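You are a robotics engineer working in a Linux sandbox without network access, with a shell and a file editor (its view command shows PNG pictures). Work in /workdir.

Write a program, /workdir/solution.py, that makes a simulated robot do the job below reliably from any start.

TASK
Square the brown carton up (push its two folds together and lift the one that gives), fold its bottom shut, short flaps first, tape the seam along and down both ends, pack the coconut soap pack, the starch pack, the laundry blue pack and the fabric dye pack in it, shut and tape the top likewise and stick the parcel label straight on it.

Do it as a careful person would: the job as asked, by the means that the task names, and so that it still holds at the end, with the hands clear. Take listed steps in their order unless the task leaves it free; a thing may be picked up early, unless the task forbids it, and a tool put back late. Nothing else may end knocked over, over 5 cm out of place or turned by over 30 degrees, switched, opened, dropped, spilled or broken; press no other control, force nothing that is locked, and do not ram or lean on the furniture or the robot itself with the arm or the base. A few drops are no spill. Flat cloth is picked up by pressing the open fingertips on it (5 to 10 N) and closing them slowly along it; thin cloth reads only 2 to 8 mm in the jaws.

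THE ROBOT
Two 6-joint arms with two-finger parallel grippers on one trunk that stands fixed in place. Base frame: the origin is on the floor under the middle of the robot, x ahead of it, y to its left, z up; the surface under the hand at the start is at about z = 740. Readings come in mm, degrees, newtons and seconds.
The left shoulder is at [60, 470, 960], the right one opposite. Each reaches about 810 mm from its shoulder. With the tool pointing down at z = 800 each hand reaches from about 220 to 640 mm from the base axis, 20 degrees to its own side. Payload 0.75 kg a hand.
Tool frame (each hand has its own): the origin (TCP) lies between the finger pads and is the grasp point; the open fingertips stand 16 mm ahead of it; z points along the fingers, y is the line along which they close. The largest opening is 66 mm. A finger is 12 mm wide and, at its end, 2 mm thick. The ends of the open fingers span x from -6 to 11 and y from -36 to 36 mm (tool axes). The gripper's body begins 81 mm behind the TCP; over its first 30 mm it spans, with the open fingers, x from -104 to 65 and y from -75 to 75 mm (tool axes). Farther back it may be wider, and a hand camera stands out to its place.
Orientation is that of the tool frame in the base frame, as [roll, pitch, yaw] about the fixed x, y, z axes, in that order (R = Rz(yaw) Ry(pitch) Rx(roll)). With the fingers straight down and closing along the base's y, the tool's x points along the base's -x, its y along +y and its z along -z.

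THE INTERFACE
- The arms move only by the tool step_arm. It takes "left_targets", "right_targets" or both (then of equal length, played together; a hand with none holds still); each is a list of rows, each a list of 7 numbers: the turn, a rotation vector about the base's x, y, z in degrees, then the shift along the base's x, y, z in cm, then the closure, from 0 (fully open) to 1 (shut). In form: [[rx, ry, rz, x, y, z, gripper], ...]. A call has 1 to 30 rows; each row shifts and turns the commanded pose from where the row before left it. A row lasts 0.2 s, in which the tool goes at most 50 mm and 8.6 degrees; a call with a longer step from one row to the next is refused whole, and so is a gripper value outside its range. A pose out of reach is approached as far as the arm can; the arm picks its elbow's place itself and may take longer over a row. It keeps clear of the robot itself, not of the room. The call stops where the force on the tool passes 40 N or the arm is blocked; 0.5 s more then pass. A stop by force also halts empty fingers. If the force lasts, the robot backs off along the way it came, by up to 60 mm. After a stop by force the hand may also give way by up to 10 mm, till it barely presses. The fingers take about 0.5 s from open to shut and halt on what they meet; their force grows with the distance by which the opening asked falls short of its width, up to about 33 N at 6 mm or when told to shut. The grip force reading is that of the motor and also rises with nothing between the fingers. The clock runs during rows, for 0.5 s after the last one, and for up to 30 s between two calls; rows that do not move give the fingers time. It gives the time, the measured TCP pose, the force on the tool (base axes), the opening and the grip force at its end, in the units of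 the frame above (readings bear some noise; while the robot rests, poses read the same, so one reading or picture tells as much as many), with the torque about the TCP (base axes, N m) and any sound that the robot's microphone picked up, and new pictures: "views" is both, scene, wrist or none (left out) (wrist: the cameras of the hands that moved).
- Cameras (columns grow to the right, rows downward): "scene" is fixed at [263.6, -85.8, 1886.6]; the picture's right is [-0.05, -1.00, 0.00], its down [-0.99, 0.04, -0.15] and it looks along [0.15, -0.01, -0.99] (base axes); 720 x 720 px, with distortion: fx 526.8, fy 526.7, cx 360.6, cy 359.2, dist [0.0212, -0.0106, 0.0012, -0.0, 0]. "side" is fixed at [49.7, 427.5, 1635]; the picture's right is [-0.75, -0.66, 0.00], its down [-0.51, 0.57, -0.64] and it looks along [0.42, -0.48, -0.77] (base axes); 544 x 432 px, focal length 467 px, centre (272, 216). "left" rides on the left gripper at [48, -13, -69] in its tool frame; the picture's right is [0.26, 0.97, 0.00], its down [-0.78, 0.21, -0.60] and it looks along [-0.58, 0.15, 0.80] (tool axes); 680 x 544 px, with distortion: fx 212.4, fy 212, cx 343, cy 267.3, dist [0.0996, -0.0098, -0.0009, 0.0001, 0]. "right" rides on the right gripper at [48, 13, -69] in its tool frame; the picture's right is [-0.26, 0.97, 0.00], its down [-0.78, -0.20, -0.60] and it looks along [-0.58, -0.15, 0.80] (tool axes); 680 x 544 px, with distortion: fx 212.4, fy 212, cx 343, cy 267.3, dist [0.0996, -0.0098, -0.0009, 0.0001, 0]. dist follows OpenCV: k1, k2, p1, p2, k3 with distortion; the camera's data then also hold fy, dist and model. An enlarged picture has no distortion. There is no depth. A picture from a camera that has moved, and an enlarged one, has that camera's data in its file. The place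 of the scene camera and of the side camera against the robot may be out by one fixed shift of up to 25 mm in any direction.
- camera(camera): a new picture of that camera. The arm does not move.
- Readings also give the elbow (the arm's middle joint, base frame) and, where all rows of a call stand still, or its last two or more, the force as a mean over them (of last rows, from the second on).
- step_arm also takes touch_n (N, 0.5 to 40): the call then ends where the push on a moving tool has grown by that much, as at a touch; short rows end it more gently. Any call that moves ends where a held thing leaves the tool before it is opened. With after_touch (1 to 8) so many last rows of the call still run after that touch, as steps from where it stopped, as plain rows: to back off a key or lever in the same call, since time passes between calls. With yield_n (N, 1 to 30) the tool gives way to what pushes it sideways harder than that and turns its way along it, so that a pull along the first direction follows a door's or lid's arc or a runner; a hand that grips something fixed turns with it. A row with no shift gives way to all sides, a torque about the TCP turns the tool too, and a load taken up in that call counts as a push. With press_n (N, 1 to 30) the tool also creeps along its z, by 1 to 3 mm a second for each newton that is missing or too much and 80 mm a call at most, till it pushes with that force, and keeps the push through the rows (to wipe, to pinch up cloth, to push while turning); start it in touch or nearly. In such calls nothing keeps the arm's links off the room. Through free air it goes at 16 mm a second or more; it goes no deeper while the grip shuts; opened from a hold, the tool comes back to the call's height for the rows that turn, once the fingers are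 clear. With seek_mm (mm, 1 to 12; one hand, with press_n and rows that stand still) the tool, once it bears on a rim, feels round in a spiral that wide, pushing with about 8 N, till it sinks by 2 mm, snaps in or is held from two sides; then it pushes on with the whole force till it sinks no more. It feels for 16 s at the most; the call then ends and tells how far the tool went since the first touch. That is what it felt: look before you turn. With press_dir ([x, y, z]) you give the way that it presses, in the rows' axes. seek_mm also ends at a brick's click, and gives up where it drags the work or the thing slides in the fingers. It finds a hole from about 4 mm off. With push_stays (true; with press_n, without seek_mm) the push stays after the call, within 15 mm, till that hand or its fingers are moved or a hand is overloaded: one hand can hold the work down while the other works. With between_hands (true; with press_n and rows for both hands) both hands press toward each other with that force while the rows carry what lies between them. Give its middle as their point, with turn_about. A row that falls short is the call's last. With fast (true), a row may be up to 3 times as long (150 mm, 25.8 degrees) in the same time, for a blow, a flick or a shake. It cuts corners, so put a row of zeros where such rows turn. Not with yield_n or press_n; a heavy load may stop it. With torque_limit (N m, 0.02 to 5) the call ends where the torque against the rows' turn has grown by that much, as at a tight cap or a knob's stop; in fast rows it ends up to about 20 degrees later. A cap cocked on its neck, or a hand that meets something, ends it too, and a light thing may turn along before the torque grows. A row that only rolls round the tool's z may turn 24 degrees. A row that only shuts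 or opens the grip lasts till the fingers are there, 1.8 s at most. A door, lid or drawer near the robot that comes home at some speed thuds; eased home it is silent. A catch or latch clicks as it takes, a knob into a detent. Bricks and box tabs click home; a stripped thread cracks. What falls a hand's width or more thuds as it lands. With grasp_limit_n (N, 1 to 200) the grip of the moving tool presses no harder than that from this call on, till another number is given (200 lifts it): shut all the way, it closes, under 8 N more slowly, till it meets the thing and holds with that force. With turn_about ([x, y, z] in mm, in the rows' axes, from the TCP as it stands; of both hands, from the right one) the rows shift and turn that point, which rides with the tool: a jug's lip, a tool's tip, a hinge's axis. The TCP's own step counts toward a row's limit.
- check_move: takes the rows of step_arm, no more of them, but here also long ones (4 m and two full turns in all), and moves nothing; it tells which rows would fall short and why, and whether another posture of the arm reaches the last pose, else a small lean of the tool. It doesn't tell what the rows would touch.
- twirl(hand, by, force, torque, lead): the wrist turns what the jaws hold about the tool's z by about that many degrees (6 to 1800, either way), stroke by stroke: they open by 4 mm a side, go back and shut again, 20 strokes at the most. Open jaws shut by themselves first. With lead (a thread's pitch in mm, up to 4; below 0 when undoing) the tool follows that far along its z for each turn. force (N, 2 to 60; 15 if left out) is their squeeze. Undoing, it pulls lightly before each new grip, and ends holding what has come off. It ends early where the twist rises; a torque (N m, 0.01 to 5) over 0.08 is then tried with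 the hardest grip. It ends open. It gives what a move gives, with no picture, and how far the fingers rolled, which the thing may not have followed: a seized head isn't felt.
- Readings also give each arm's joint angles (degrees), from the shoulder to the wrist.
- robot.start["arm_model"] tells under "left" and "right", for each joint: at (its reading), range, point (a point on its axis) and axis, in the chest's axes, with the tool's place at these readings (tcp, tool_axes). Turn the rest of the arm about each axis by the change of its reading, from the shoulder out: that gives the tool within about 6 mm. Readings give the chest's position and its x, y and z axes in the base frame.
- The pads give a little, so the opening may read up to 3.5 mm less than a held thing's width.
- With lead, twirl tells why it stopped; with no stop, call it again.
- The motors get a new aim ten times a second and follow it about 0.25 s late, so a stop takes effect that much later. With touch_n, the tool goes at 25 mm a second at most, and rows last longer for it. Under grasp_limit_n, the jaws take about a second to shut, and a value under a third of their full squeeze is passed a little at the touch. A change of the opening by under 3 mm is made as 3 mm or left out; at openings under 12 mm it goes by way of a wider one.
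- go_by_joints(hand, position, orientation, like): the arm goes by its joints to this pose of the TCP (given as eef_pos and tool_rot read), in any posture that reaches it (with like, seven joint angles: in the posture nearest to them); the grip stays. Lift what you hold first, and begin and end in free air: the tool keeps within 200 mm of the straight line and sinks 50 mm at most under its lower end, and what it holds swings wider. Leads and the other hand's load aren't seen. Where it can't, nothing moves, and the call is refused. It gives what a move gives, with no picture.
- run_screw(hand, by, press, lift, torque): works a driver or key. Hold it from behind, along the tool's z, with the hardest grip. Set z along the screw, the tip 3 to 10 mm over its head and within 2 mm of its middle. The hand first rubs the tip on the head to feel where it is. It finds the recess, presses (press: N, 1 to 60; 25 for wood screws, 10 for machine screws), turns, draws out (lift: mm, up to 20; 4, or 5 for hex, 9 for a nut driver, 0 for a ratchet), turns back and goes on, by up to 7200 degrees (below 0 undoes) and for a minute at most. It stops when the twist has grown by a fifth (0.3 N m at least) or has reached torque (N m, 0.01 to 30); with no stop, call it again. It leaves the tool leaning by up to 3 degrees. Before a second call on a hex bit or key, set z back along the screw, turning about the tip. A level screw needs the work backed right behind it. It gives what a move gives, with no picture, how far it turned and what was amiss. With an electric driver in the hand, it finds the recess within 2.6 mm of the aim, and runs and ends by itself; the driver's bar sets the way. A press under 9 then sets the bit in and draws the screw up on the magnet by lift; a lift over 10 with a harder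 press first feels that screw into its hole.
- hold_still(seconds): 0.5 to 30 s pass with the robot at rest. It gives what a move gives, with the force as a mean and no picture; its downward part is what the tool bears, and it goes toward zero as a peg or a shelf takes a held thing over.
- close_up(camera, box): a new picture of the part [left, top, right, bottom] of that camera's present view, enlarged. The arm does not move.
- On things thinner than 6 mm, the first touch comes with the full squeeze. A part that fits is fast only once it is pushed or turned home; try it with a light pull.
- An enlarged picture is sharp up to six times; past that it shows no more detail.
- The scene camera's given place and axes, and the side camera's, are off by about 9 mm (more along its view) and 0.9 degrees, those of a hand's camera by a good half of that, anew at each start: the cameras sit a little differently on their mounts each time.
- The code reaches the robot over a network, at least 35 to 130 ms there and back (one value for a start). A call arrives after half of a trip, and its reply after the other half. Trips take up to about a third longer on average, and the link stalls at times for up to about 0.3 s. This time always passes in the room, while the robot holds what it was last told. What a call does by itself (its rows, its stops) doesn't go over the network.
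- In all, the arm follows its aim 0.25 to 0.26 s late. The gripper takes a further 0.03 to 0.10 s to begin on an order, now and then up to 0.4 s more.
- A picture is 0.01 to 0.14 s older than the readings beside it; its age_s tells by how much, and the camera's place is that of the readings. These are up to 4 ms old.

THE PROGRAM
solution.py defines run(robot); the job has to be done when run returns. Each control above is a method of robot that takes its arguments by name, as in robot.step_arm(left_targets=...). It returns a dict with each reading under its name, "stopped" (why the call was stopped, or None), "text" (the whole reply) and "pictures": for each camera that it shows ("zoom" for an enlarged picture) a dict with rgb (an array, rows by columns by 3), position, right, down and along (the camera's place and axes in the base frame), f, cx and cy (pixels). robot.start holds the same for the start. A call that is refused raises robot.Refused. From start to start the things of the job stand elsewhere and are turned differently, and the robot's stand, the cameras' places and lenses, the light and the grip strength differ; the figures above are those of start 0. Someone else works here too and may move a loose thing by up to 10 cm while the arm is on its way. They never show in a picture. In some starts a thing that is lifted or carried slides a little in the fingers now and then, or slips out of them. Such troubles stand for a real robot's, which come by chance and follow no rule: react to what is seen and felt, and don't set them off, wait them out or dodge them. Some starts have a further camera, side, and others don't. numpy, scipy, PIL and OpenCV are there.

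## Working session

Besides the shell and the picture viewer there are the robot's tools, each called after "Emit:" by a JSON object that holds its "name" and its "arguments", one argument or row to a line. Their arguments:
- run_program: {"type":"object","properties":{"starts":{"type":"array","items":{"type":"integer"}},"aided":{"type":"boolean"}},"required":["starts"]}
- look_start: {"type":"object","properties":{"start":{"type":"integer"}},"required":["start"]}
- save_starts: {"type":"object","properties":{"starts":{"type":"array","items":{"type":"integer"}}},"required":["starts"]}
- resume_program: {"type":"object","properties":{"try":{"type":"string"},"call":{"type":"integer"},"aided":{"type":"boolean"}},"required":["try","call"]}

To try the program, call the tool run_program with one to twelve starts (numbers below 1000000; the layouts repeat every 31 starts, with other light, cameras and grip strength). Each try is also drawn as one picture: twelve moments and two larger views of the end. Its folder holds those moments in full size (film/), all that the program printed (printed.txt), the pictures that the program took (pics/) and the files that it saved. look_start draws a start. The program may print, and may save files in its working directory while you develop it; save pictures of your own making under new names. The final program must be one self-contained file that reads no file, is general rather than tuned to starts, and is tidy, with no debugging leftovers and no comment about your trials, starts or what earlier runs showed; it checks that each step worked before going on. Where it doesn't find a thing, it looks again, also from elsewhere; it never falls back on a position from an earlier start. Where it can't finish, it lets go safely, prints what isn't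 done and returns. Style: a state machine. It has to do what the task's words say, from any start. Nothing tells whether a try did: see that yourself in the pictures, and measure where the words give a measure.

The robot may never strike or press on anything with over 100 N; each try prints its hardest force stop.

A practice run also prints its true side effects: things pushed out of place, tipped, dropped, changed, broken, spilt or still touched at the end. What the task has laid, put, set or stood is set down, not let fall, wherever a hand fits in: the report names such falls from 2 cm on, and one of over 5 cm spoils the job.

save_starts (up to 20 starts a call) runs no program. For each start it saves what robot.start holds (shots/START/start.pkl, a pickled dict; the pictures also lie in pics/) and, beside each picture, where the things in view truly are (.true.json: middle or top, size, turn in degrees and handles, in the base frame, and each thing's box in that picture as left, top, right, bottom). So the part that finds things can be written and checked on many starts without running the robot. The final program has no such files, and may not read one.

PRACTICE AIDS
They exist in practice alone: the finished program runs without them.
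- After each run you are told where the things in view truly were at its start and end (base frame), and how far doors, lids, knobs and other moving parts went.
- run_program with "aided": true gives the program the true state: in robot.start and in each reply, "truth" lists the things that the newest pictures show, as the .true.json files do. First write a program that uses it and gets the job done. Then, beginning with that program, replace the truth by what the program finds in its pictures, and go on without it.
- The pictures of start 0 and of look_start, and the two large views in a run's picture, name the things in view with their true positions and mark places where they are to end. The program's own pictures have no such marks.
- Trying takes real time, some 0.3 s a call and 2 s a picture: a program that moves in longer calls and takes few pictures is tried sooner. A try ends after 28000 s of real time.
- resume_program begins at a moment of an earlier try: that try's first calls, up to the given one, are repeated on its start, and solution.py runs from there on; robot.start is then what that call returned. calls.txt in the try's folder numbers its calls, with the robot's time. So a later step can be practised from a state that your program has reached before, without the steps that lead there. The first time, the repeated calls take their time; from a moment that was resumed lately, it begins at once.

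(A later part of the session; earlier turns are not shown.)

```bash
cd /workdir && ls -la . src dev && wc -l src/* dev/*.py
```

```text
.:
total 108
drwxr-xr-x  9 agent agent  4096 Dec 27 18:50 .
drwxr-xr-x 22 root  root   4096 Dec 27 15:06 ..
drwxr-xr-x  2 agent agent  4096 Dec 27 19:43 dev
-rwxr-xr-x  1 agent agent    56 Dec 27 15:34 last.sh
-rw-r--r--  1 agent agent   568 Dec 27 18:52 mk.py
-rw-r--r--  1 agent agent   696 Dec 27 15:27 mont.py
drwxr-xr-x  2 agent agent  4096 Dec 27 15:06 pics
drwxr-xr-x 57 agent agent  4096 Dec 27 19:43 runs
drwxr-xr-x 33 agent agent  4096 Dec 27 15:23 shots
-rwxr-xr-x  1 agent agent   284 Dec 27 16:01 show.sh
-rw-r--r--  1 agent agent 45246 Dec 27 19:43 solution.py
drwxr-xr-x  2 agent agent  4096 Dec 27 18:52 src
drwxr-xr-x  3 agent agent  4096 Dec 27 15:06 start0
drwxr-xr-x  2 agent agent  4096 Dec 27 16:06 v

dev:
total 180
drwxr-xr-x 2 agent agent  4096 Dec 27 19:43 .
drwxr-xr-x 9 agent agent  4096 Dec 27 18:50 ..
-rw-r--r-- 1 agent agent  3618 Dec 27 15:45 cal1.py
-rw-r--r-- 1 agent agent  1933 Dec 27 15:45 cal2.py
-rw-r--r-- 1 agent agent  1873 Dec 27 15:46 cal3.py
-rw-r--r-- 1 agent agent  2024 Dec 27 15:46 cal4.py
-rw-r--r-- 1 agent agent  5998 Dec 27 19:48 dry.py
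-rw-r--r-- 1 agent agent   674 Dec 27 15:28 e1.py
-rw-r--r-- 1 agent agent  1750 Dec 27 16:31 e10.py
-rw-r--r-- 1 agent agent  1850 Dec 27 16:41 e11.py
-rw-r--r-- 1 agent agent   871 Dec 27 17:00 e12.py
-rw-r--r-- 1 agent agent   900 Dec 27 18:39 e13.py
-rw-r--r-- 1 agent agent   900 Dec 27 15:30 e2.py
-rw-r--r-- 1 agent agent  1092 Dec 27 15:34 e3.py
-rw-r--r-- 1 agent agent   851 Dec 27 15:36 e4.py
-rw-r--r-- 1 agent agent  1347 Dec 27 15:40 e5.py
-rw-r--r-- 1 agent agent   892 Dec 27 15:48 e6.py
-rw-r--r-- 1 agent agent  3523 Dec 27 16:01 e7.py
-rw-r--r-- 1 agent agent  3162 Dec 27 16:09 e8.py
-rw-r--r-- 1 agent agent   742 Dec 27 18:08 e9.py
-rw-r--r-- 1 agent agent  2675 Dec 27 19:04 fake.py
-rw-r--r-- 1 agent agent  1308 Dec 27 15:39 fr.py
-rw-r--r-- 1 agent agent  1506 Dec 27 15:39 fr2.py
-rw-r--r-- 1 agent agent   989 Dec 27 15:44 fr3.py
-rw-r--r-- 1 agent agent   755 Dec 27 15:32 grid.py
-rw-r--r-- 1 agent agent  8204 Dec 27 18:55 layouts.pkl
-rw-r--r-- 1 agent agent  7919 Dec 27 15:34 lib0.py
-rw-r--r-- 1 agent agent 12734 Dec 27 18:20 lib1.py
-rw-r--r-- 1 agent agent  1512 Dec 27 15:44 rect.py
-rw-r--r-- 1 agent agent   884 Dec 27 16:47 room.py
-rw-r--r-- 1 agent agent  6647 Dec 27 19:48 shim.py
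-rw-r--r-- 1 agent agent  7970 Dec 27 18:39 steps.py
-rw-r--r-- 1 agent agent  1477 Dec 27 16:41 stiff.py
-rw-r--r-- 1 agent agent   759 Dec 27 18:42 t.py
-rw-r--r-- 1 agent agent    59 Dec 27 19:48 x1.py
-rw-r--r-- 1 agent agent   944 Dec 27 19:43 x2.py

src:
total 44
drwxr-xr-x 2 agent agent  4096 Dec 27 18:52 .
drwxr-xr-x 9 agent agent  4096 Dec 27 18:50 ..
-rw-r--r-- 1 agent agent 15465 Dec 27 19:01 a_motion.py
-rw-r--r-- 1 agent agent 19684 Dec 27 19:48 d_job.py
   363 src/a_motion.py
   396 src/d_job.py
    56 dev/cal1.py
    27 dev/cal2.py
    25 dev/cal3.py
    29 dev/cal4.py
    89 dev/dry.py
    11 dev/e1.py
    21 dev/e10.py
    24 dev/e11.py
    15 dev/e12.py
    12 dev/e13.py
    15 dev/e2.py
    19 dev/e3.py
    19 dev/e4.py
    21 dev/e5.py
    16 dev/e6.py
    58 dev/e7.py
    48 dev/e8.py
    14 dev/e9.py
    34 dev/fake.py
    22 dev/fr.py
    19 dev/fr2.py
    15 dev/fr3.py
    13 dev/grid.py
   130 dev/lib0.py
   195 dev/lib1.py
    21 dev/rect.py
    13 dev/room.py
   107 dev/shim.py
   123 dev/steps.py
    29 dev/stiff.py
    10 dev/t.py
     2 dev/x1.py
    14 dev/x2.py
  2025 total
```

```bash
cd /workdir && cat src/a_motion.py
```

```text
"""Squares up a flat carton, tapes its bottom, packs it, tapes its top and labels it.

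Lengths are in mm, angles in degrees, forces in newtons, all in the base frame unless said otherwise.
"""
from collections import namedtuple

import cv2
import numpy as np
from scipy.optimize import least_squares
from scipy.spatial.transform import Rotation

TABLE = 740.0
X, Y, Z = np.eye(3)
ZERO = np.zeros(3)


class Trouble(Exception):
    """A step did not go as it should."""


class Blocked(Trouble):
    """A motion was stopped by force or fell short."""


# ------------------------------------------------------------------ geometry

def vec(*values):
    return np.array(values, float)


def unit(v):
    return np.asarray(v, float) / np.linalg.norm(v)


def sin(a):
    return np.sin(np.radians(a))


def cos(a):
    return np.cos(np.radians(a))


def tan(a):
    return np.tan(np.radians(a))


def atan2(y, x):
    return np.degrees(np.arctan2(y, x))


def wrap(a, period=360):
    return (a + period / 2) % period - period / 2


def turn(rotvec):
    return Rotation.from_rotvec(rotvec, degrees=True).as_matrix()


def turn_between(a, b):
    """The rotation vector that takes the axes a to the axes b."""
    return Rotation.from_matrix(b @ a.T).as_rotvec(degrees=True)


def yaw(a):
    c, s = cos(a), sin(a)
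    return np.array([[c, -s, 0], [s, c, 0], [0, 0, 1]])


def pitch(a):
    c, s = cos(a), sin(a)
    return np.array([[c, 0, s], [0, 1, 0], [-s, 0, c]])


def axes(z, y):
    """Tool axes with the fingers along z, closing as nearly along y as they can."""
    z = unit(z)
    y = unit(y - z * (y @ z))
    return np.stack([np.cross(y, z), y, z], 1)


def leaning(y, *leans):
    """Tool axes that point down and close along y, with the wrist leant by each (direction, angle)."""
    return axes(-Z - sum(d * tan(a) for d, a in leans), y)


class Place:
    """A level frame on the table: u runs along a thing, n across it."""

    def __init__(self, x, y, heading):
        self.centre = vec(x, y, TABLE)
        self.heading = heading
        self.u, self.n = yaw(heading).T[:2]

    def at(self, u=0.0, n=0.0, z=0.0):
        return self.centre + self.u * u + self.n * n + Z * z

    def local(self, p):
        d = p - self.centre
        return vec(d @ self.u, d @ self.n, d[2])


# ------------------------------------------------------------------ the arms

HANDS = ("left", "right")
SIDE = {"left": -1, "right": 1}
SHOULDER = {"left": vec(60, 470, 960), "right": vec(60, -470, 960)}
UPPER_ARM, FOREARM, HAND, ELBOW_KINK = 305.94, 300.0, 199.7, 11.31
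LOWEST, HIGHEST = vec(-172, -102, 4, -172, -103, -172), vec(172, 68, 176, 172, 124, 172)
STICTION = vec(0.2, 1.1, 0.5, 0.22, 0.23, 0.28)     # how far each joint stays behind its command
GIVE = vec(0.37, 0.27, 0.14, 0.59, 0.14, 2.1)       # how far each joint yields to one N m
FINGERTIPS = vec(0, 0, 16)
FULL_OPENING = 66.0

Way = namedtuple("Way", "p R grip push", defaults=(None,) * 4)
Way.__doc__ = "A waypoint: the working point, tool axes, closure and force to exert; None keeps the last."


def links(hand, q):
    """The elbow, the wrist, the tool's axes and the six joint axes at the joint angles q."""
    s = SIDE[hand]
    trunk = yaw(s * q[0])
    forearm = trunk @ pitch(q[1] + q[2])
    rolled = forearm @ yaw(s * q[3])
    R = rolled @ pitch(q[4]) @ yaw(s * q[5])
    elbow = SHOULDER[hand] + (trunk @ pitch(q[1] + ELBOW_KINK))[:, 2] * UPPER_ARM
    wrist = elbow + forearm[:, 2] * FOREARM
    return elbow, wrist, R, (s * Z, trunk[:, 1], trunk[:, 1], s * forearm[:, 2], rolled[:, 1], s * R[:, 2])


def forward(hand, q):
    _, wrist, R, _ = links(hand, q)
    return wrist + R[:, 2] * HAND, R


def inverse(hand, p, R):
    """The joint angles (elbow up, wrist bent forward) of a TCP pose, or None where it is too far."""
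    s = SIDE[hand]
    w = p - R[:, 2] * HAND - SHOULDER[hand]
    d = np.linalg.norm(w)
    if d > UPPER_ARM + FOREARM - 2:
        return None
    base = atan2(w[1], w[0])
    raised = np.degrees(np.arccos((UPPER_ARM ** 2 + d * d - FOREARM ** 2) / (2 * UPPER_ARM * d)))
    bent = np.degrees(np.arccos((d * d - UPPER_ARM ** 2 - FOREARM ** 2) / (2 * UPPER_ARM * FOREARM)))
    shoulder = atan2(np.hypot(w[0], w[1]), w[2]) - raised - ELBOW_KINK
    elbow = bent + ELBOW_KINK
    M = (yaw(base) @ pitch(shoulder + elbow)).T @ R
    return vec(s * base, shoulder, elbow, s * atan2(M[1, 2], M[0, 2]),
               np.degrees(np.arccos(np.clip(M[2, 2], -1, 1))), s * atan2(M[2, 1], -M[2, 0]))


def sag(hand, q):
    """How far the joints sink under the arm's own weight."""
    _, _, R, axis = links(hand, q)
    moment, out = np.cross(R[:, 2], -Z), sin(q[1] + q[2])
    return vec(0, 1.2 * sin(q[1] + ELBOW_KINK) + 0.55 * out, 0.4 * out,
               0.55 * moment @ axis[3], 0.15 * moment @ axis[4], 0)


def strain(hand, q, force, point):
    """How far the joints' commands must lead for a point of the tool to exert a force."""
    elbow, wrist, R, axis = links(hand, q)
    p = wrist + R @ (point + Z * HAND)
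    pivots = (SHOULDER[hand], SHOULDER[hand], elbow, wrist, wrist, wrist)
    return GIVE * vec(*[np.cross(p - o, force) @ a for o, a in zip(pivots, axis)]) / 1000


class Arm:
    """One arm's calibration, its load and what it was last told."""

    def __init__(self, hand):
        self.hand = hand
        self.offset, self.shift = np.zeros(6), ZERO     # true pose = forward(reading + offset) + shift
        self.mount = np.zeros(6)                        # the hand camera's turn and shift on its mount
        self.point = FINGERTIPS                         # the working point, in the tool's frame
        self.weight, self.weight_at = 0.0, ZERO
        self.grip, self.push = 0.0, ZERO
        self.command = self.aim = None
        self.lag, self.trim = np.zeros(6), np.zeros(6)

    def pose(self, q):
        p, R = forward(self.hand, q + self.offset)
        return p + self.shift + R @ self.point, R

    def solve(self, p, R):
        """The joint readings that put the working point at p, or None where the arm can't."""
        q = inverse(self.hand, p - self.shift - R @ self.point, R)
        if q is None or np.any(q - self.offset < LOWEST) or np.any(q - self.offset > HIGHEST):
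            return None
        return q - self.offset

    def leeway(self, ways):
        """How far the arm stays from its limits along these waypoints; below zero where it can't follow them."""
        path = [inverse(self.hand, way.p - self.shift - way.R @ self.point, way.R) for way in ways]
        if any(q is None for q in path):
            return -100.0
        path = np.array(path) - self.offset
        if len(path) > 1 and np.abs(np.diff(path, axis=0)).max() > 100:
            return -100.0
        return min((path - LOWEST).min(), (HIGHEST - path).min(), path[:, 2].min() - 18, path[:, 4].min() - 8)

    def lead(self, q, lag, push):
        """The TCP pose to command so that the soft joints come to rest at q."""
        load = strain(self.hand, q, push, self.point) + strain(self.hand, q, Z * self.weight, self.weight_at)
        return forward(self.hand, q - sag(self.hand, q) + STICTION * lag + self.trim + load)

    def restart(self, command, q):
        self.command, self.aim, self.push = command, q, ZERO
        self.lag, self.trim = np.clip(sag(self.hand, q) / STICTION, -1, 1), np.zeros(6)


class Body:
    """Moves the two arms in true coordinates, allowing for their sag, friction and give."""

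    def __init__(self, robot):
        self.robot = robot
        self.reading = robot.start
        self.arms = {hand: Arm(hand) for hand in HANDS}
        self.sounds = []

    def call(self, control, **arguments):
        try:
            reply = getattr(self.robot, control)(**arguments)
        except self.robot.Refused as refusal:
            raise Trouble(f"{control} was refused: {refusal}") from refusal
        if "left_eef_pos" in reply:
            self.reading = reply
        if reply.get("heard"):
            self.sounds += str(reply["heard"]).split(", ")
        return reply

    def joints(self, hand):
        return np.array(self.reading[hand + "_joint angles"], float)[[0, 1, 3, 4, 5, 6]]

    def pose(self, hand):
        return self.arms[hand].pose(self.joints(hand))

    def aim(self, hand):
        return self.arms[hand].pose(self.arms[hand].aim)

    def miss(self, hand):
        """Where the working point is, less where it should be."""
        return self.pose(hand)[0] - self.aim(hand)[0]

    def opening(self, hand):
        return self.reading[hand + "_grip_width"]

    def choose(self, options, plan, enough=6):
        """The first option whose waypoints the hands follow with ease, or else the easiest."""
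        def ease(option):
            return min(enough, *[self.arms[hand].leeway(ways) for hand, ways in plan(option).items()])
        return max(options, key=ease)

    def wait(self, seconds):
        self.call("hold_still", seconds=seconds)

    def take_over(self, hand, p, R):
        """Brings an arm to a pose by the robot's own planner, which fixes its commanded pose."""
        angles = Rotation.from_matrix(R).as_euler("xyz", degrees=True)
        self.call("go_by_joints", hand=hand, position=p.tolist(), orientation=angles.tolist())
        self.arms[hand].restart((p, R), self.joints(hand))

    def grip(self, hand, closure, **options):
        """Shuts or opens the fingers with the arm at rest; gives the opening reached."""
        self.arms[hand].grip = closure
        self.call("step_arm", **{hand + "_targets": [[0, 0, 0, 0, 0, 0, closure]] * 2}, **options)
        return self.opening(hand)

    def move(self, ways, step=25, twist=6):
        """Straight moves through waypoints, the hands in time with each other; step is mm a row."""
        legs = {}
        for hand, way in ways.items():
            arm = self.arms[hand]
            legs[hand] = [Way(*self.aim(hand), arm.grip, arm.push)]
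            for given in ([way] if isinstance(way, Way) else way):
                legs[hand].append(Way(*[old if new is None else new for old, new in zip(legs[hand][-1], given)]))
        paths = {hand: [] for hand in legs}
        for i in range(1, max(map(len, legs.values()))):
            pairs = {hand: (leg[min(i - 1, len(leg) - 1)], leg[min(i, len(leg) - 1)]) for hand, leg in legs.items()}
            rows = max(max(np.linalg.norm(b.p - a.p) / step, np.linalg.norm(turn_between(a.R, b.R)) / twist,
                           np.linalg.norm(b.push - a.push) / 4) for a, b in pairs.values())
            rows = max(1, int(np.ceil(rows - 1e-6)))
            for hand, (a, b) in pairs.items():
                for k in np.arange(1, rows + 1) / rows:
                    q = self.arms[hand].solve(a.p + (b.p - a.p) * k, turn(turn_between(a.R, b.R) * k) @ a.R)
                    last = paths[hand][-1][0] if paths[hand] else self.arms[hand].aim
                    if q is None or np.abs(q - last).max() > 60:
                        raise Trouble(f"the {hand} arm can't go straight to {b.p.round()}")
                    paths[hand].append((q, b.grip, a.push + (b.push - a.push) * k))
        self.play(paths)

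    def swing(self, ways, step=42, twist=7.5):
        """Moves through free air with the joints turning evenly."""
        ends = {hand: self.arms[hand].solve(way.p, way.R) for hand, way in ways.items()}
        for hand, q in ends.items():
            if q is None:
                raise Trouble(f"the {hand} arm can't reach {ways[hand].p.round()}")
        rows = 1
        for hand, q in ends.items():
            poses = [forward(hand, k) for k in np.linspace(self.arms[hand].aim, q, 11)]
            for (p, R), (p2, R2) in zip(poses, poses[1:]):
                rows = max(rows, 10 * np.linalg.norm(p2 - p) / step, 10 * np.linalg.norm(turn_between(R, R2)) / twist)
        paths = {}
        for hand, q in ends.items():
            arm = self.arms[hand]
            grip = arm.grip if ways[hand].grip is None else ways[hand].grip
            paths[hand] = [(k, grip, ZERO) for k in np.linspace(arm.aim, q, int(np.ceil(rows)) + 1)[1:]]
        self.play(paths)

    def settle(self, *hands, within=1.5, tries=3):
        """Trims the commands of free hands until they stand where they should."""
        for _ in range(tries):
            astray = [hand for hand in hands if np.linalg.norm(self.miss(hand)) > within]
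            if not astray:
                return
            for hand in astray:
                arm = self.arms[hand]
                error = arm.aim - self.joints(hand)
                wrong, onward = np.abs(error) > 0.1, np.sign(error) == np.sign(arm.lag)
                arm.trim = np.clip(arm.trim + error * wrong * np.where(onward, 0.9, 0.5), -0.7, 0.7)
                lag = np.sign(error) * np.where(onward, np.maximum(np.abs(arm.lag), 0.8), 0.5)
                arm.lag = np.where(wrong, lag, arm.lag)
            self.play({hand: [(self.arms[hand].aim, self.arms[hand].grip, self.arms[hand].push)] for hand in astray})

    def play(self, paths):
        """Sends paths of (joint angles, closure, force) to the robot as rows."""
        states = {}
        for hand, path in paths.items():
            arm = self.arms[hand]
            states[hand] = [(arm.command, arm.aim, arm.lag, arm.grip, arm.push)]
            for q, grip, push in path:
                _, last, lag, _, _ = states[hand][-1]
                lag = np.clip(lag + (q - last) / 0.15, -1, 1)
                states[hand].append((arm.lead(q, lag, push), q, lag, grip, push))
        rows, after = {hand: [] for hand in paths}, {hand: [] for hand in paths}
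        for i in range(1, len(next(iter(states.values())))):
            steps = {hand: (s[i][0][0] - s[i - 1][0][0], turn_between(s[i - 1][0][1], s[i][0][1]))
                     for hand, s in states.items()}
            parts = 1 + int(max(max(np.linalg.norm(d) / 49, np.linalg.norm(r) / 8.5) for d, r in steps.values()))
            for hand, (shift, rotvec) in steps.items():
                (p, R), q = states[hand][i - 1][:2]
                _, q2, lag, grip, push = states[hand][i]
                for k in np.arange(1, parts + 1) / parts:
                    rows[hand].append([float(v) for v in (*rotvec / parts, *shift / parts / 10, grip)])
                    after[hand].append(((p + shift * k, turn(rotvec * k) @ R), q + (q2 - q) * k, lag, grip, push))
        for i in range(0, len(next(iter(rows.values()))), 30):
            reply = self.call("step_arm", **{hand + "_targets": rows[hand][i:i + 30] for hand in rows})
            short = any("out of reach" in key for key in reply)
            for hand in rows:
                arm = self.arms[hand]
                arm.command, arm.aim, arm.lag, arm.grip, arm.push = after[hand][i:i + 30][-1]
            if reply["stopped"] or short:
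                for hand in rows:
                    self.regain(hand, after[hand][i:i + 30], "now the measured" in str(reply["stopped"]))
                raise Blocked(reply["stopped"] or "a pose was out of reach")

    def regain(self, hand, planned, reset):
        """Works out the commanded pose after a call that ended early."""
        p = vec(*self.reading[hand + "_eef_pos"])
        R = Rotation.from_euler("xyz", self.reading[hand + "_tool_rot"], degrees=True).as_matrix()
        q = self.joints(hand)
        nearest = min(planned, key=lambda state: np.abs(state[1] - q).sum())
        self.arms[hand].restart((p, R) if reset else nearest[0], q)
```

```bash
cd /workdir && cat src/d_job.py
```

```text
# ------------------------------------------------------------------ the job

LENGTH, WIDTH, CARD, FLAP = 220.0, 150.0, 3.5, 76.0     # the carton between its creases, its card, a flap
END_WALL = LENGTH / 2 + CARD
SEAM_HEIGHT = {"bottom": 179.0, "top": 105.5}           # of the shut flaps, with that face of the carton up
STATION_X, STATION_HEADING = 390.0, -44.0
GUN_LEAN, GUN_ANGLE = 15.0, 35.0                        # of the fingers toward the nose: picking up, and in use
GUN_WEIGHT, GUN_NOSE, ROLLER_RADIUS = 4.5, 191.0, 12.0
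GUN_GRIP = vec(55.5, 0, -9)                             # from the handle's middle: along, to the left, up
GUN_ROLLER, GUN_BALANCE = vec(235, -33, 0), vec(110, 10, 0)
ROLLING = END_WALL + ROLLER_RADIUS                      # where the roller's middle is on an end wall
FLOOR, PACK_BITE = 7.5, 16.0
PACKS = {                                               # size, place in the carton, lean of the hand that puts it there
    "coconut soap pack": ((95, 52, 36), (52, -35), 25),
    "starch pack": ((90, 50, 34), (52, 35), 25),
    "laundry blue pack": ((70, 46, 30), (-48, -35), -6),
    "fabric dye pack": ((80, 48, 28), (-48, 35), -6),
}


class Job:
    """The steps of the job; each is a state of the machine and gives the next one."""

    def __init__(self, body, eyes):
        self.body, self.eyes = body, eyes
        self.face = "bottom"
        self.carton = self.station = self.gun_ways = self.gun_axes = None
        self.packed = []

    def park(self, *hands):
        self.body.swing({hand: Way(vec(330, -400 * SIDE[hand], 1060), leaning(Y)) for hand in hands})

    def nudge(self, shifts, step=15):
        self.body.move({hand: Way(self.body.aim(hand)[0] + shift, push=ZERO) for hand, shift in shifts.items()}, step)

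    # ---- squaring

    def square(self):
        body = self.body
        K = self.eyes.flat_carton()
        body.arms["right"].point = vec(-6, 0, 16)
        self.station = Place(STATION_X, np.interp(K.centre[1], [-60, 150], [-62, 0]), STATION_HEADING)
        near = back = rest = floor = 0.0

        def post(u, z, lean=29):
            return Way(K.at(u, near, z), turn(K.u * back) @ leaning(-K.u, (-K.u, lean)), 1.0)

        def lifter(u, z, lean=10):
            return Way(K.at(u, near, z), leaning(-K.n, (K.u, lean)), 0.8)

        def arc(angle, inside):
            r = WIDTH - inside
            return lifter(110 + r * cos(angle), floor + CARD + r * sin(angle), np.interp(angle, [20, 60], [10, 20]))

        def guard(angle):
            height = np.interp(angle, [68, 78, 88, 100], [0, 16, 34, 58])
            return post(-114 + height / tan(angle), rest + height, np.interp(angle, [68, 78, 88, 100], [29, 35, 42, 48]))

        def trial(option):
            nonlocal near, back
            near, back = option
            return {"left": [post(-119, 90), post(-119, 0), guard(100)],
                    "right": [lifter(269, 90), lifter(269, 0), arc(100, 4)]}

        near, back = body.choose([(0, 0), (-30, 0), (0, -15), (-35, 10), (-35, 20), (-35, 30)], trial)
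        body.swing({"left": post(-119, 90), "right": lifter(269, 90)})
        body.move({"left": post(-119, 8), "right": lifter(269, 9)}, 12)
        body.move({"left": post(-119, -4), "right": lifter(269, -2)}, 4)
        rest, floor = body.pose("left")[0][2] - TABLE + 0.5, body.pose("right")[0][2] - TABLE - 1
        z = floor + 7.5
        for _ in range(4):
            body.move({"left": post(-116, rest), "right": [lifter(268, z + 4), lifter(268, z), lifter(261, z)]}, 4)
            excess = body.pose("right")[0][2] - TABLE - floor - 8.3
            if abs(excess) < 1.3:
                break
            z -= 0.8 * excess
        body.move({"left": [post(-113, rest), post(-103, rest)], "right": [lifter(259, z), lifter(234, z)]}, 4)
        body.move({"right": lifter(229, z + 22)}, 4)
        body.move({"left": [post(u, rest) for u in (-104, -106, -108)],
                   "right": [arc(18, 24), arc(28, 15), arc(38, 9)]}, 6)
        body.move({"left": post(-110, rest), "right": [arc(a, 5) for a in (48, 58, 68)]}, 8)
        angles = (73, 78, 83, 88, 94, 100)
        body.move({"left": [guard(a) for a in angles], "right": [arc(a, 4) for a in angles]}, 6)
        self.nudge({hand: K.u * np.interp(K.centre[1], [-70, 130], [55, 130]) for hand in HANDS}, 10)
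        held, start = body.aim("right")[0], body.aim("left")[0]

        def over(angle, up=0):
            return Way(held + K.u * 148 * (cos(angle) - cos(97)) + Z * (148 * (sin(angle) - sin(97)) + up))

        body.move({"left": [Way(start - K.u * 30 + Z * 10), Way(start - K.u * 140 + Z * 160)],
                   "right": [over(103), over(109)]}, 14)
        body.move({"right": [over(a) for a in np.linspace(109, 139, 5)]}, 8)
        body.wait(3)
        body.move({"right": [over(a) for a in np.linspace(139, 85, 8)]}, 8)
        body.move({"right": [over(60, 15), over(40, 120)]}, 14)
        body.arms["right"].point = FINGERTIPS
        self.park(*HANDS)
        return self.stand_up

    def stand_up(self):
        body = self.body
        K, skew = self.eyes.lying_tube()
        S = self.station
        lying, standing = np.stack([K.u, K.n, Z], 1), np.stack([S.u, -Z, S.n], 1)

        def plan(option):
            slant, aside = option
            first = K.at(WIDTH * cos(skew) + aside, -90, 1.5 * CARD + WIDTH * sin(skew))
            last = S.at(aside, WIDTH / 2 + CARD / 2, 216)
            ways = []
            for k in np.linspace(0, 1, 13):
                p = first + (last - first) * k
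                p[2] = TABLE + 216 * sin(90 * k) + 155 * cos(90 * k) + 28
                frame = turn(turn_between(lying, standing) * k) @ lying
                ways.append(Way(p, frame @ axes(vec(sin(slant), cos(slant), -tan(14 * (1 - k))), Z)))
            R, back = ways[0].R, first - ways[0].R[:, 2] * 62
            return {"left": [Way(back + Z * 50, R, 0.25), Way(back - Z * 4, R), Way(first - Z * 2, R), *ways,
                             Way(last, ways[-1].R)]}

        ways = plan(body.choose([(20, 0), (14, 0), (7, 0), (24, -20), (26, -40), (30, -55)], plan))["left"]
        body.swing({"left": ways[0]})
        body.move({"left": ways[1:3]}, 14)
        body.settle("left")
        if body.grip("left", 1.0) > 7:
            raise Trouble("the flap is not in the fingers")
        body.move({"left": ways[3:-1]}, 18, 5)
        body.move({"left": ways[-1]}, 6)
        body.grip("left", 0.6)
        self.nudge({"left": -body.aim("left")[1][:, 2] * 80})
        self.park("left")
        return self.fold_short_flaps

    # ---- shutting a face

    def fold_short_flaps(self):
        body = self.body
        K = self.eyes.standing_carton(self.face, 0, 0)
        hinge = SEAM_HEIGHT[self.face] - 7

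        def fork(hand, angle, along, grip, off=0.0):
            out = K.u * SIDE[hand]
            lean = np.interp(angle, [90, 150], [20, 7])
            z = -Z - out * tan(lean) + K.n * tan(20)
            R = axes(z, np.cross(K.n, z))
            p = K.at(SIDE[hand] * LENGTH / 2, 35, hinge) + (Z * cos(angle) - out * sin(angle)) * along
            p = p + (out * cos(angle) + Z * sin(angle)) * (CARD + off + 3 * sin(angle))
            return Way(p + R[:, 1] * (1 - grip) * FULL_OPENING / 2 * np.sign(R[:, 1] @ -out), R, grip)

        def both(poses, step):
            body.move({hand: [fork(hand, *pose) for pose in poses] for hand in HANDS}, step)

        body.swing({hand: fork(hand, 0, 88, 0.1, 25) for hand in HANDS})
        both([(0, 62, 0.1, 14)], 12)
        body.settle(*HANDS, within=2.5)
        both([(0, 62, 0.3), (10, 62, 0.3), (25, 61, 0.3), (45, 60, 0.3)], 5)
        both([(70, 58, 0.4), (90, 54, 0.4), (100, 48, 0.4)], 8)
        deepest = 150 if self.face == "bottom" else 146
        both([(100, 56, 1.0)] + [(a, 56, 1.0) for a in np.linspace(110, deepest, 4)], 7)
        body.wait(4)
        both([(a, 56, 1.0) for a in (125, 100, 70)] + [(30, 100, 1.0)], 14)
        self.park(*HANDS)
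        return self.fold_long_flaps

    def at_long_flap(self, K, hand, angle, along, off=0.0, push=0.0):
        """A shut fingertip by a long flap folded in by angle: along it from its crease, and off its outer face."""
        out = -K.n * SIDE[hand]
        normal = out * cos(angle) + Z * sin(angle)
        aside = -SIDE[hand] * np.interp(abs(angle), [10, 55], [17, 0])
        p = K.at(aside, -SIDE[hand] * WIDTH / 2, SEAM_HEIGHT[self.face] - CARD)
        p = p + (Z * cos(angle) - out * sin(angle)) * along + normal * (CARD + off)
        return Way(p, leaning(K.n, (K.u * SIDE[hand], 36)), 1.0, -normal * push)

    def fold_long_flaps(self):
        body = self.body
        spread = 0 if self.face == "bottom" else -35
        K = self.eyes.standing_carton(self.face, 85, spread)

        def both(poses, step):
            body.move({hand: [self.at_long_flap(K, hand, *pose) for pose in poses] for hand in HANDS}, step)

        body.swing({hand: self.at_long_flap(K, hand, spread, 110, 28) for hand in HANDS})
        both([(spread, 58, 30)], 14)
        body.settle(*HANDS, within=2.5)
        both([(spread / 2, 58, 16), (0, 56, 9), (10, 56, 8, 3), (20, 56, 7, 6), (30, 56, 5, 8), (45, 56, 3, 9),
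              (60, 55, 1, 10), (75, 54, 0, 12), (90, 54, 0, 14)], 5)
        body.wait(4)
        both([(75, 54, 0, 6), (55, 56, 0, 0), (25, 100, 0, 0)], 12)
        self.park(*HANDS)
        return self.fetch_gun

    def fetch_gun(self):
        """Grips the handle lightly and raises it, so that the gun swings in the jaws with its nose on the table."""
        body, arm = self.body, self.body.arms["right"]
        G = self.eyes.lying_gun()

        def plan(twist):
            H = Place(*G.at(*GUN_GRIP)[:2], G.heading + twist)
            ways = []
            for droop, lean in zip(np.linspace(0, GUN_ANGLE, 5), np.linspace(GUN_LEAN, 0, 5)):
                R = leaning(-H.n, (-H.u, lean))
                ways.append(Way(H.at(GUN_NOSE) + turn(H.n * droop) @ (Z * 20 - H.u * GUN_NOSE) + R[:, 2] * 16, R))
            return {"right": [Way(ways[0].p + Z * 120, ways[0].R), *ways, Way(ways[-1].p + Z * 110, R)]}

        self.gun_ways = above, flat, *raised, lifted = plan(body.choose(sorted(range(-16, 17), key=abs), plan, 1.5))["right"]
        body.swing({"right": above._replace(grip=0.0)})
        body.move({"right": flat}, 15)
        body.settle("right")
        if not 17 < body.grip("right", 1.0, grasp_limit_n=12) < 26:
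            raise Trouble("the tape gun's handle is not in the fingers")
        self.gun_axes = np.stack([vec(cos(GUN_ANGLE), 0, sin(GUN_ANGLE)), -Y, vec(sin(GUN_ANGLE), 0, -cos(GUN_ANGLE))], 1)
        arm.weight, arm.weight_at = GUN_WEIGHT * 0.75, ZERO
        body.move({"right": raised}, 10)
        body.grip("right", 1.0, grasp_limit_n=200)
        arm.weight, arm.weight_at = GUN_WEIGHT, self.gun_axes @ (GUN_BALANCE - GUN_GRIP)
        body.move({"right": lifted}, 14)
        arm.point = self.gun_axes @ (GUN_ROLLER - GUN_GRIP)
        return self.hold_flaps

    def roller(self, u, z, tilt, push=ZERO):
        """The roller's middle over the seam, z above the shut flaps, the handle tilted toward the far end."""
        K = self.carton
        R = turn(-K.n * tilt) @ np.stack([-Z, K.u, -K.n], 1) @ self.gun_axes.T
        return Way(K.at(u, 0, SEAM_HEIGHT[self.face] + z), R, None, push)

    def hold_flaps(self):
        body = self.body
        K = self.carton = self.eyes.standing_carton(self.face, 88, 53)
        top = SEAM_HEIGHT[self.face]
        R = leaning(K.n, (-K.u, 45))
        body.swing({"left": Way(K.at(-40, 0, top + 100), R, 0.15)})
        body.move({"left": [Way(K.at(5, 0, top + 65)), Way(K.at(5, 0, top + 47))]}, 12)
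        body.settle("left")
        body.move({"left": [Way(K.at(5, 0, top + 27), push=-Z * 8), Way(K.at(5, 0, top + 4), R, 0.5, -Z * 24)]}, 5)
        return self.start_tape

    def start_tape(self):
        body, K, roller = self.body, self.carton, self.roller
        body.swing({"right": roller(ROLLING + 45, 25, 0)})
        self.eyes.gun_in_hand(self)
        body.move({"right": [roller(ROLLING + 25, -20, -8), roller(ROLLING + 18, -62, -8)]}, 15)
        body.settle("right", within=2)
        body.sounds = []
        body.move({"right": [roller(ROLLING, -62, -8, -K.u * 8), roller(ROLLING, -10, -8, -K.u * 8)]}, 4)
        if "rip" not in body.sounds:
            raise Trouble("the tape did not take hold")
        return self.tape_seam

    def tape_seam(self):
        body, K, roller = self.body, self.carton, self.roller
        top = SEAM_HEIGHT[self.face]
        body.move({"right": [roller(ROLLING + 2, 20, 0), roller(104, 21, 8), roller(104, 12, 10, -Z * 14),
                             roller(62, 12, 10, -Z * 14)]}, 8)
        R = leaning(K.n, (K.n, 42), (-K.u, 20))
        body.move({"left": [Way(K.at(5, 0, top + 4), push=ZERO), Way(K.at(-20, 10, top + 35), grip=1.0),
                            Way(K.at(-50, 58, top + 25), R)]}, 12)
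        body.move({"left": [Way(K.at(-50, 58, top + 3)), Way(push=-Z * 22)]}, 6)
        body.move({"right": roller(-104, 12, 10, -Z * 14)}, 8)
        return self.cut_tape

    def cut_tape(self):
        """Carries the tape over the far edge, rolls it down the wall and tips the blade into it."""
        body, K, roller = self.body, self.carton, self.roller
        body.move({"right": [roller(-ROLLING - 6, 15, 20), roller(-ROLLING - 14, 0, 45),
                             roller(-ROLLING - 12, -22, 56)]}, 6, 5)
        body.sounds = []
        body.move({"right": [roller(-ROLLING, -24, 56, K.u * 8), roller(-ROLLING, -60, 56, K.u * 8)]}, 4)
        if "rip" not in body.sounds:
            raise Trouble("the tape did not stick to the far end")
        for tilt in range(48, 26, -3):
            blade = max(0, 25 * cos(tilt) - 10 * sin(tilt) - ROLLER_RADIUS)
            body.move({"right": roller(-ROLLING - blade, -60, tilt, K.u * 7)}, 4, 5)
            if "snap" in body.sounds:
                break
        else:
            raise Trouble("the tape was not cut")
        body.move({"right": [roller(-ROLLING - 30, -56, tilt + 5), roller(-ROLLING - 40, 0, 30),
                             roller(-ROLLING - 20, 50, 5)]}, 14)
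        self.nudge({"left": Z * 30})
        self.nudge({"left": Z * 60 + K.n * 30 - K.u * 40}, 25)
        self.park("left")
        return self.return_gun

    def return_gun(self):
        body, arm = self.body, self.body.arms["right"]
        above, flat, *raised, lifted = self.gun_ways
        body.move({"right": self.roller(ROLLING + 45, 40, 5)})
        arm.point = FINGERTIPS
        body.swing({"right": lifted})
        body.move({"right": raised[-1]}, 10)
        arm.weight = 0.0
        body.move({"right": [*raised[-2::-1], Way(flat.p - Z * 2, flat.R)]}, 10)
        body.grip("right", 0.2)
        body.move({"right": above}, 15)
        self.park("right")
        return self.turn_over if self.face == "bottom" else self.fetch_label

    # ---- turning it over and packing it

    def turn_over(self):
        """Squeezes the carton by its ends; the open left hand rolls it about the tip of the shut right hand."""
        body = self.body
        K, S = self.eyes.standing_carton("bottom", 90, 90), self.eyes.packing_place(self.station)
        balance = 114

        def hold(P, z, gap=0.0, lean=48, roll=0, push=15):
            aim = P.u * sin(lean) - Z * cos(lean)
            left = Way(P.at(-END_WALL - gap - 8.5 * cos(lean), 0, z), axes(aim, turn(P.u * roll) @ -P.n), 0.0, P.u * push)
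            aim = -Z - P.u * tan(52) + P.n * tan(28)
            right = Way(P.at(END_WALL + gap + 6, 0, z), axes(aim, np.cross(P.u, aim)), 1.0, -P.u * push)
            return left, right

        def both(poses, *pace):
            body.move(dict(zip(HANDS, map(list, zip(*poses)))), *pace)

        def rolled(way):
            return [hold(S, 235, lean=90, roll=way * a) for a in (0, 60, 120, 180)]

        for arm in body.arms.values():
            arm.point = FINGERTIPS + X * 2.5
        way = body.choose((1, -1), lambda way: {"left": [pose[0] for pose in rolled(way)]})
        body.swing(dict(zip(HANDS, hold(K, 215, 30, push=0))))
        both([hold(K, balance, 14, push=0)], 15)
        body.settle(*HANDS)
        both([hold(K, balance, push=0), hold(K, balance)], 4)
        both([hold(K, balance + 30), hold(K, 200), *rolled(way)], 12, 6)
        rest = SEAM_HEIGHT["bottom"] - balance
        both([hold(S, 190, roll=180), hold(S, rest + 15, roll=180)], 12)
        both([hold(S, rest - 2, roll=180), hold(S, rest - 2, roll=180, push=0), hold(S, rest, 14, roll=180, push=0)], 4)
        both([hold(S, 215, 30, roll=180, push=0)], 15)
        for arm in body.arms.values():
            arm.point = FINGERTIPS
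        self.face = "top"
        self.park(*HANDS)
        return self.spread_flaps

    def spread_flaps(self):
        """Bends the long flaps outward, to make room for the hand."""
        body = self.body
        K = self.eyes.standing_carton("top", 0, 0)

        def both(poses, step):
            body.move({hand: [self.at_long_flap(K, hand, *pose) for pose in poses] for hand in HANDS}, step)

        body.swing({hand: self.at_long_flap(K, hand, 0, 110, -30) for hand in HANDS})
        both([(0, 62, -24)], 14)
        body.settle(*HANDS, within=2.5)
        both([(0, 60, -11), (-10, 60, -10, -2), (-20, 60, -8, -3), (-35, 58, -6, -5), (-50, 58, -5, -6), (-65, 58, -4, -7)], 5)
        body.wait(3)
        both([(-45, 60, -6, -2), (-25, 62, -14), (-10, 115, -20)], 12)
        self.park(*HANDS)
        return self.pack

    def pack(self):
        body = self.body
        name = next(name for name in PACKS if name not in self.packed)
        P, K = self.eyes.pack(name), self.eyes.standing_carton("top", 0, -35)
        (_, width, height), (u, n), lean = PACKS[name]

        def fetching(option):
            facing, more, roll = option
            F = Place(*P.centre[:2], P.heading + facing)
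            R = turn(F.u * roll) @ leaning(F.n, (-F.u, lean + more))
            tip = F.at(0, 0, P.top - PACK_BITE)
            return {"left": [Way(tip + Z * 40 - R[:, 2] * 30, R, 0.0), Way(tip, R)]}

        options = [(facing, more, roll) for roll in (0, 8, -8, 16, -16) for more in (0, 8, -8, 14) for facing in (0, 180)]
        option = body.choose(options, fetching)
        above, at = fetching(option)["left"]
        body.swing({"left": Way(above.p + Z * 60 - P.toward * 40, above.R, 0.0)})
        body.move({"left": [above, at]}, 14)
        body.settle("left")
        if abs(body.grip("left", 1.0) - width) > 6:
            raise Trouble(f"the {name} is not in the fingers")
        body.move({"left": [above._replace(grip=None), Way(above.p + Z * 60 - P.toward * 40)]}, 14)

        def inside(u, n, z, lean, roll=0):
            return Way(K.at(u, n, z), turn(K.u * roll) @ leaning(K.n, (-K.u, lean)))

        roll = 12 * np.sign(n)
        low = FLOOR + height - PACK_BITE + 10
        entry = [inside(-40, 0, 240, 25), inside(-12, 0, 140, max(lean, 10)), inside((u - 12) / 2, n / 3, 95, lean, roll / 3),
                 inside(u, n * 0.85, low + 25, lean, roll)]
        body.swing({"left": inside(-140, 40, 250, 25)})
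        body.move({"left": entry[:2]}, 16)
        body.settle("left", within=2)
        body.move({"left": [*entry[2:], inside(u, n - 4 * np.sign(n), low, lean, roll)]}, 8)
        body.grip("left", 1 - (width + 8) / FULL_OPENING)
        body.move({"left": [*entry[::-1], inside(-140, 40, 250, 25)]}, 16)
        self.park("left")
        self.packed.append(name)
        return self.pack if len(self.packed) < len(PACKS) else self.fold_short_flaps

    def fetch_label(self):
        return None
```

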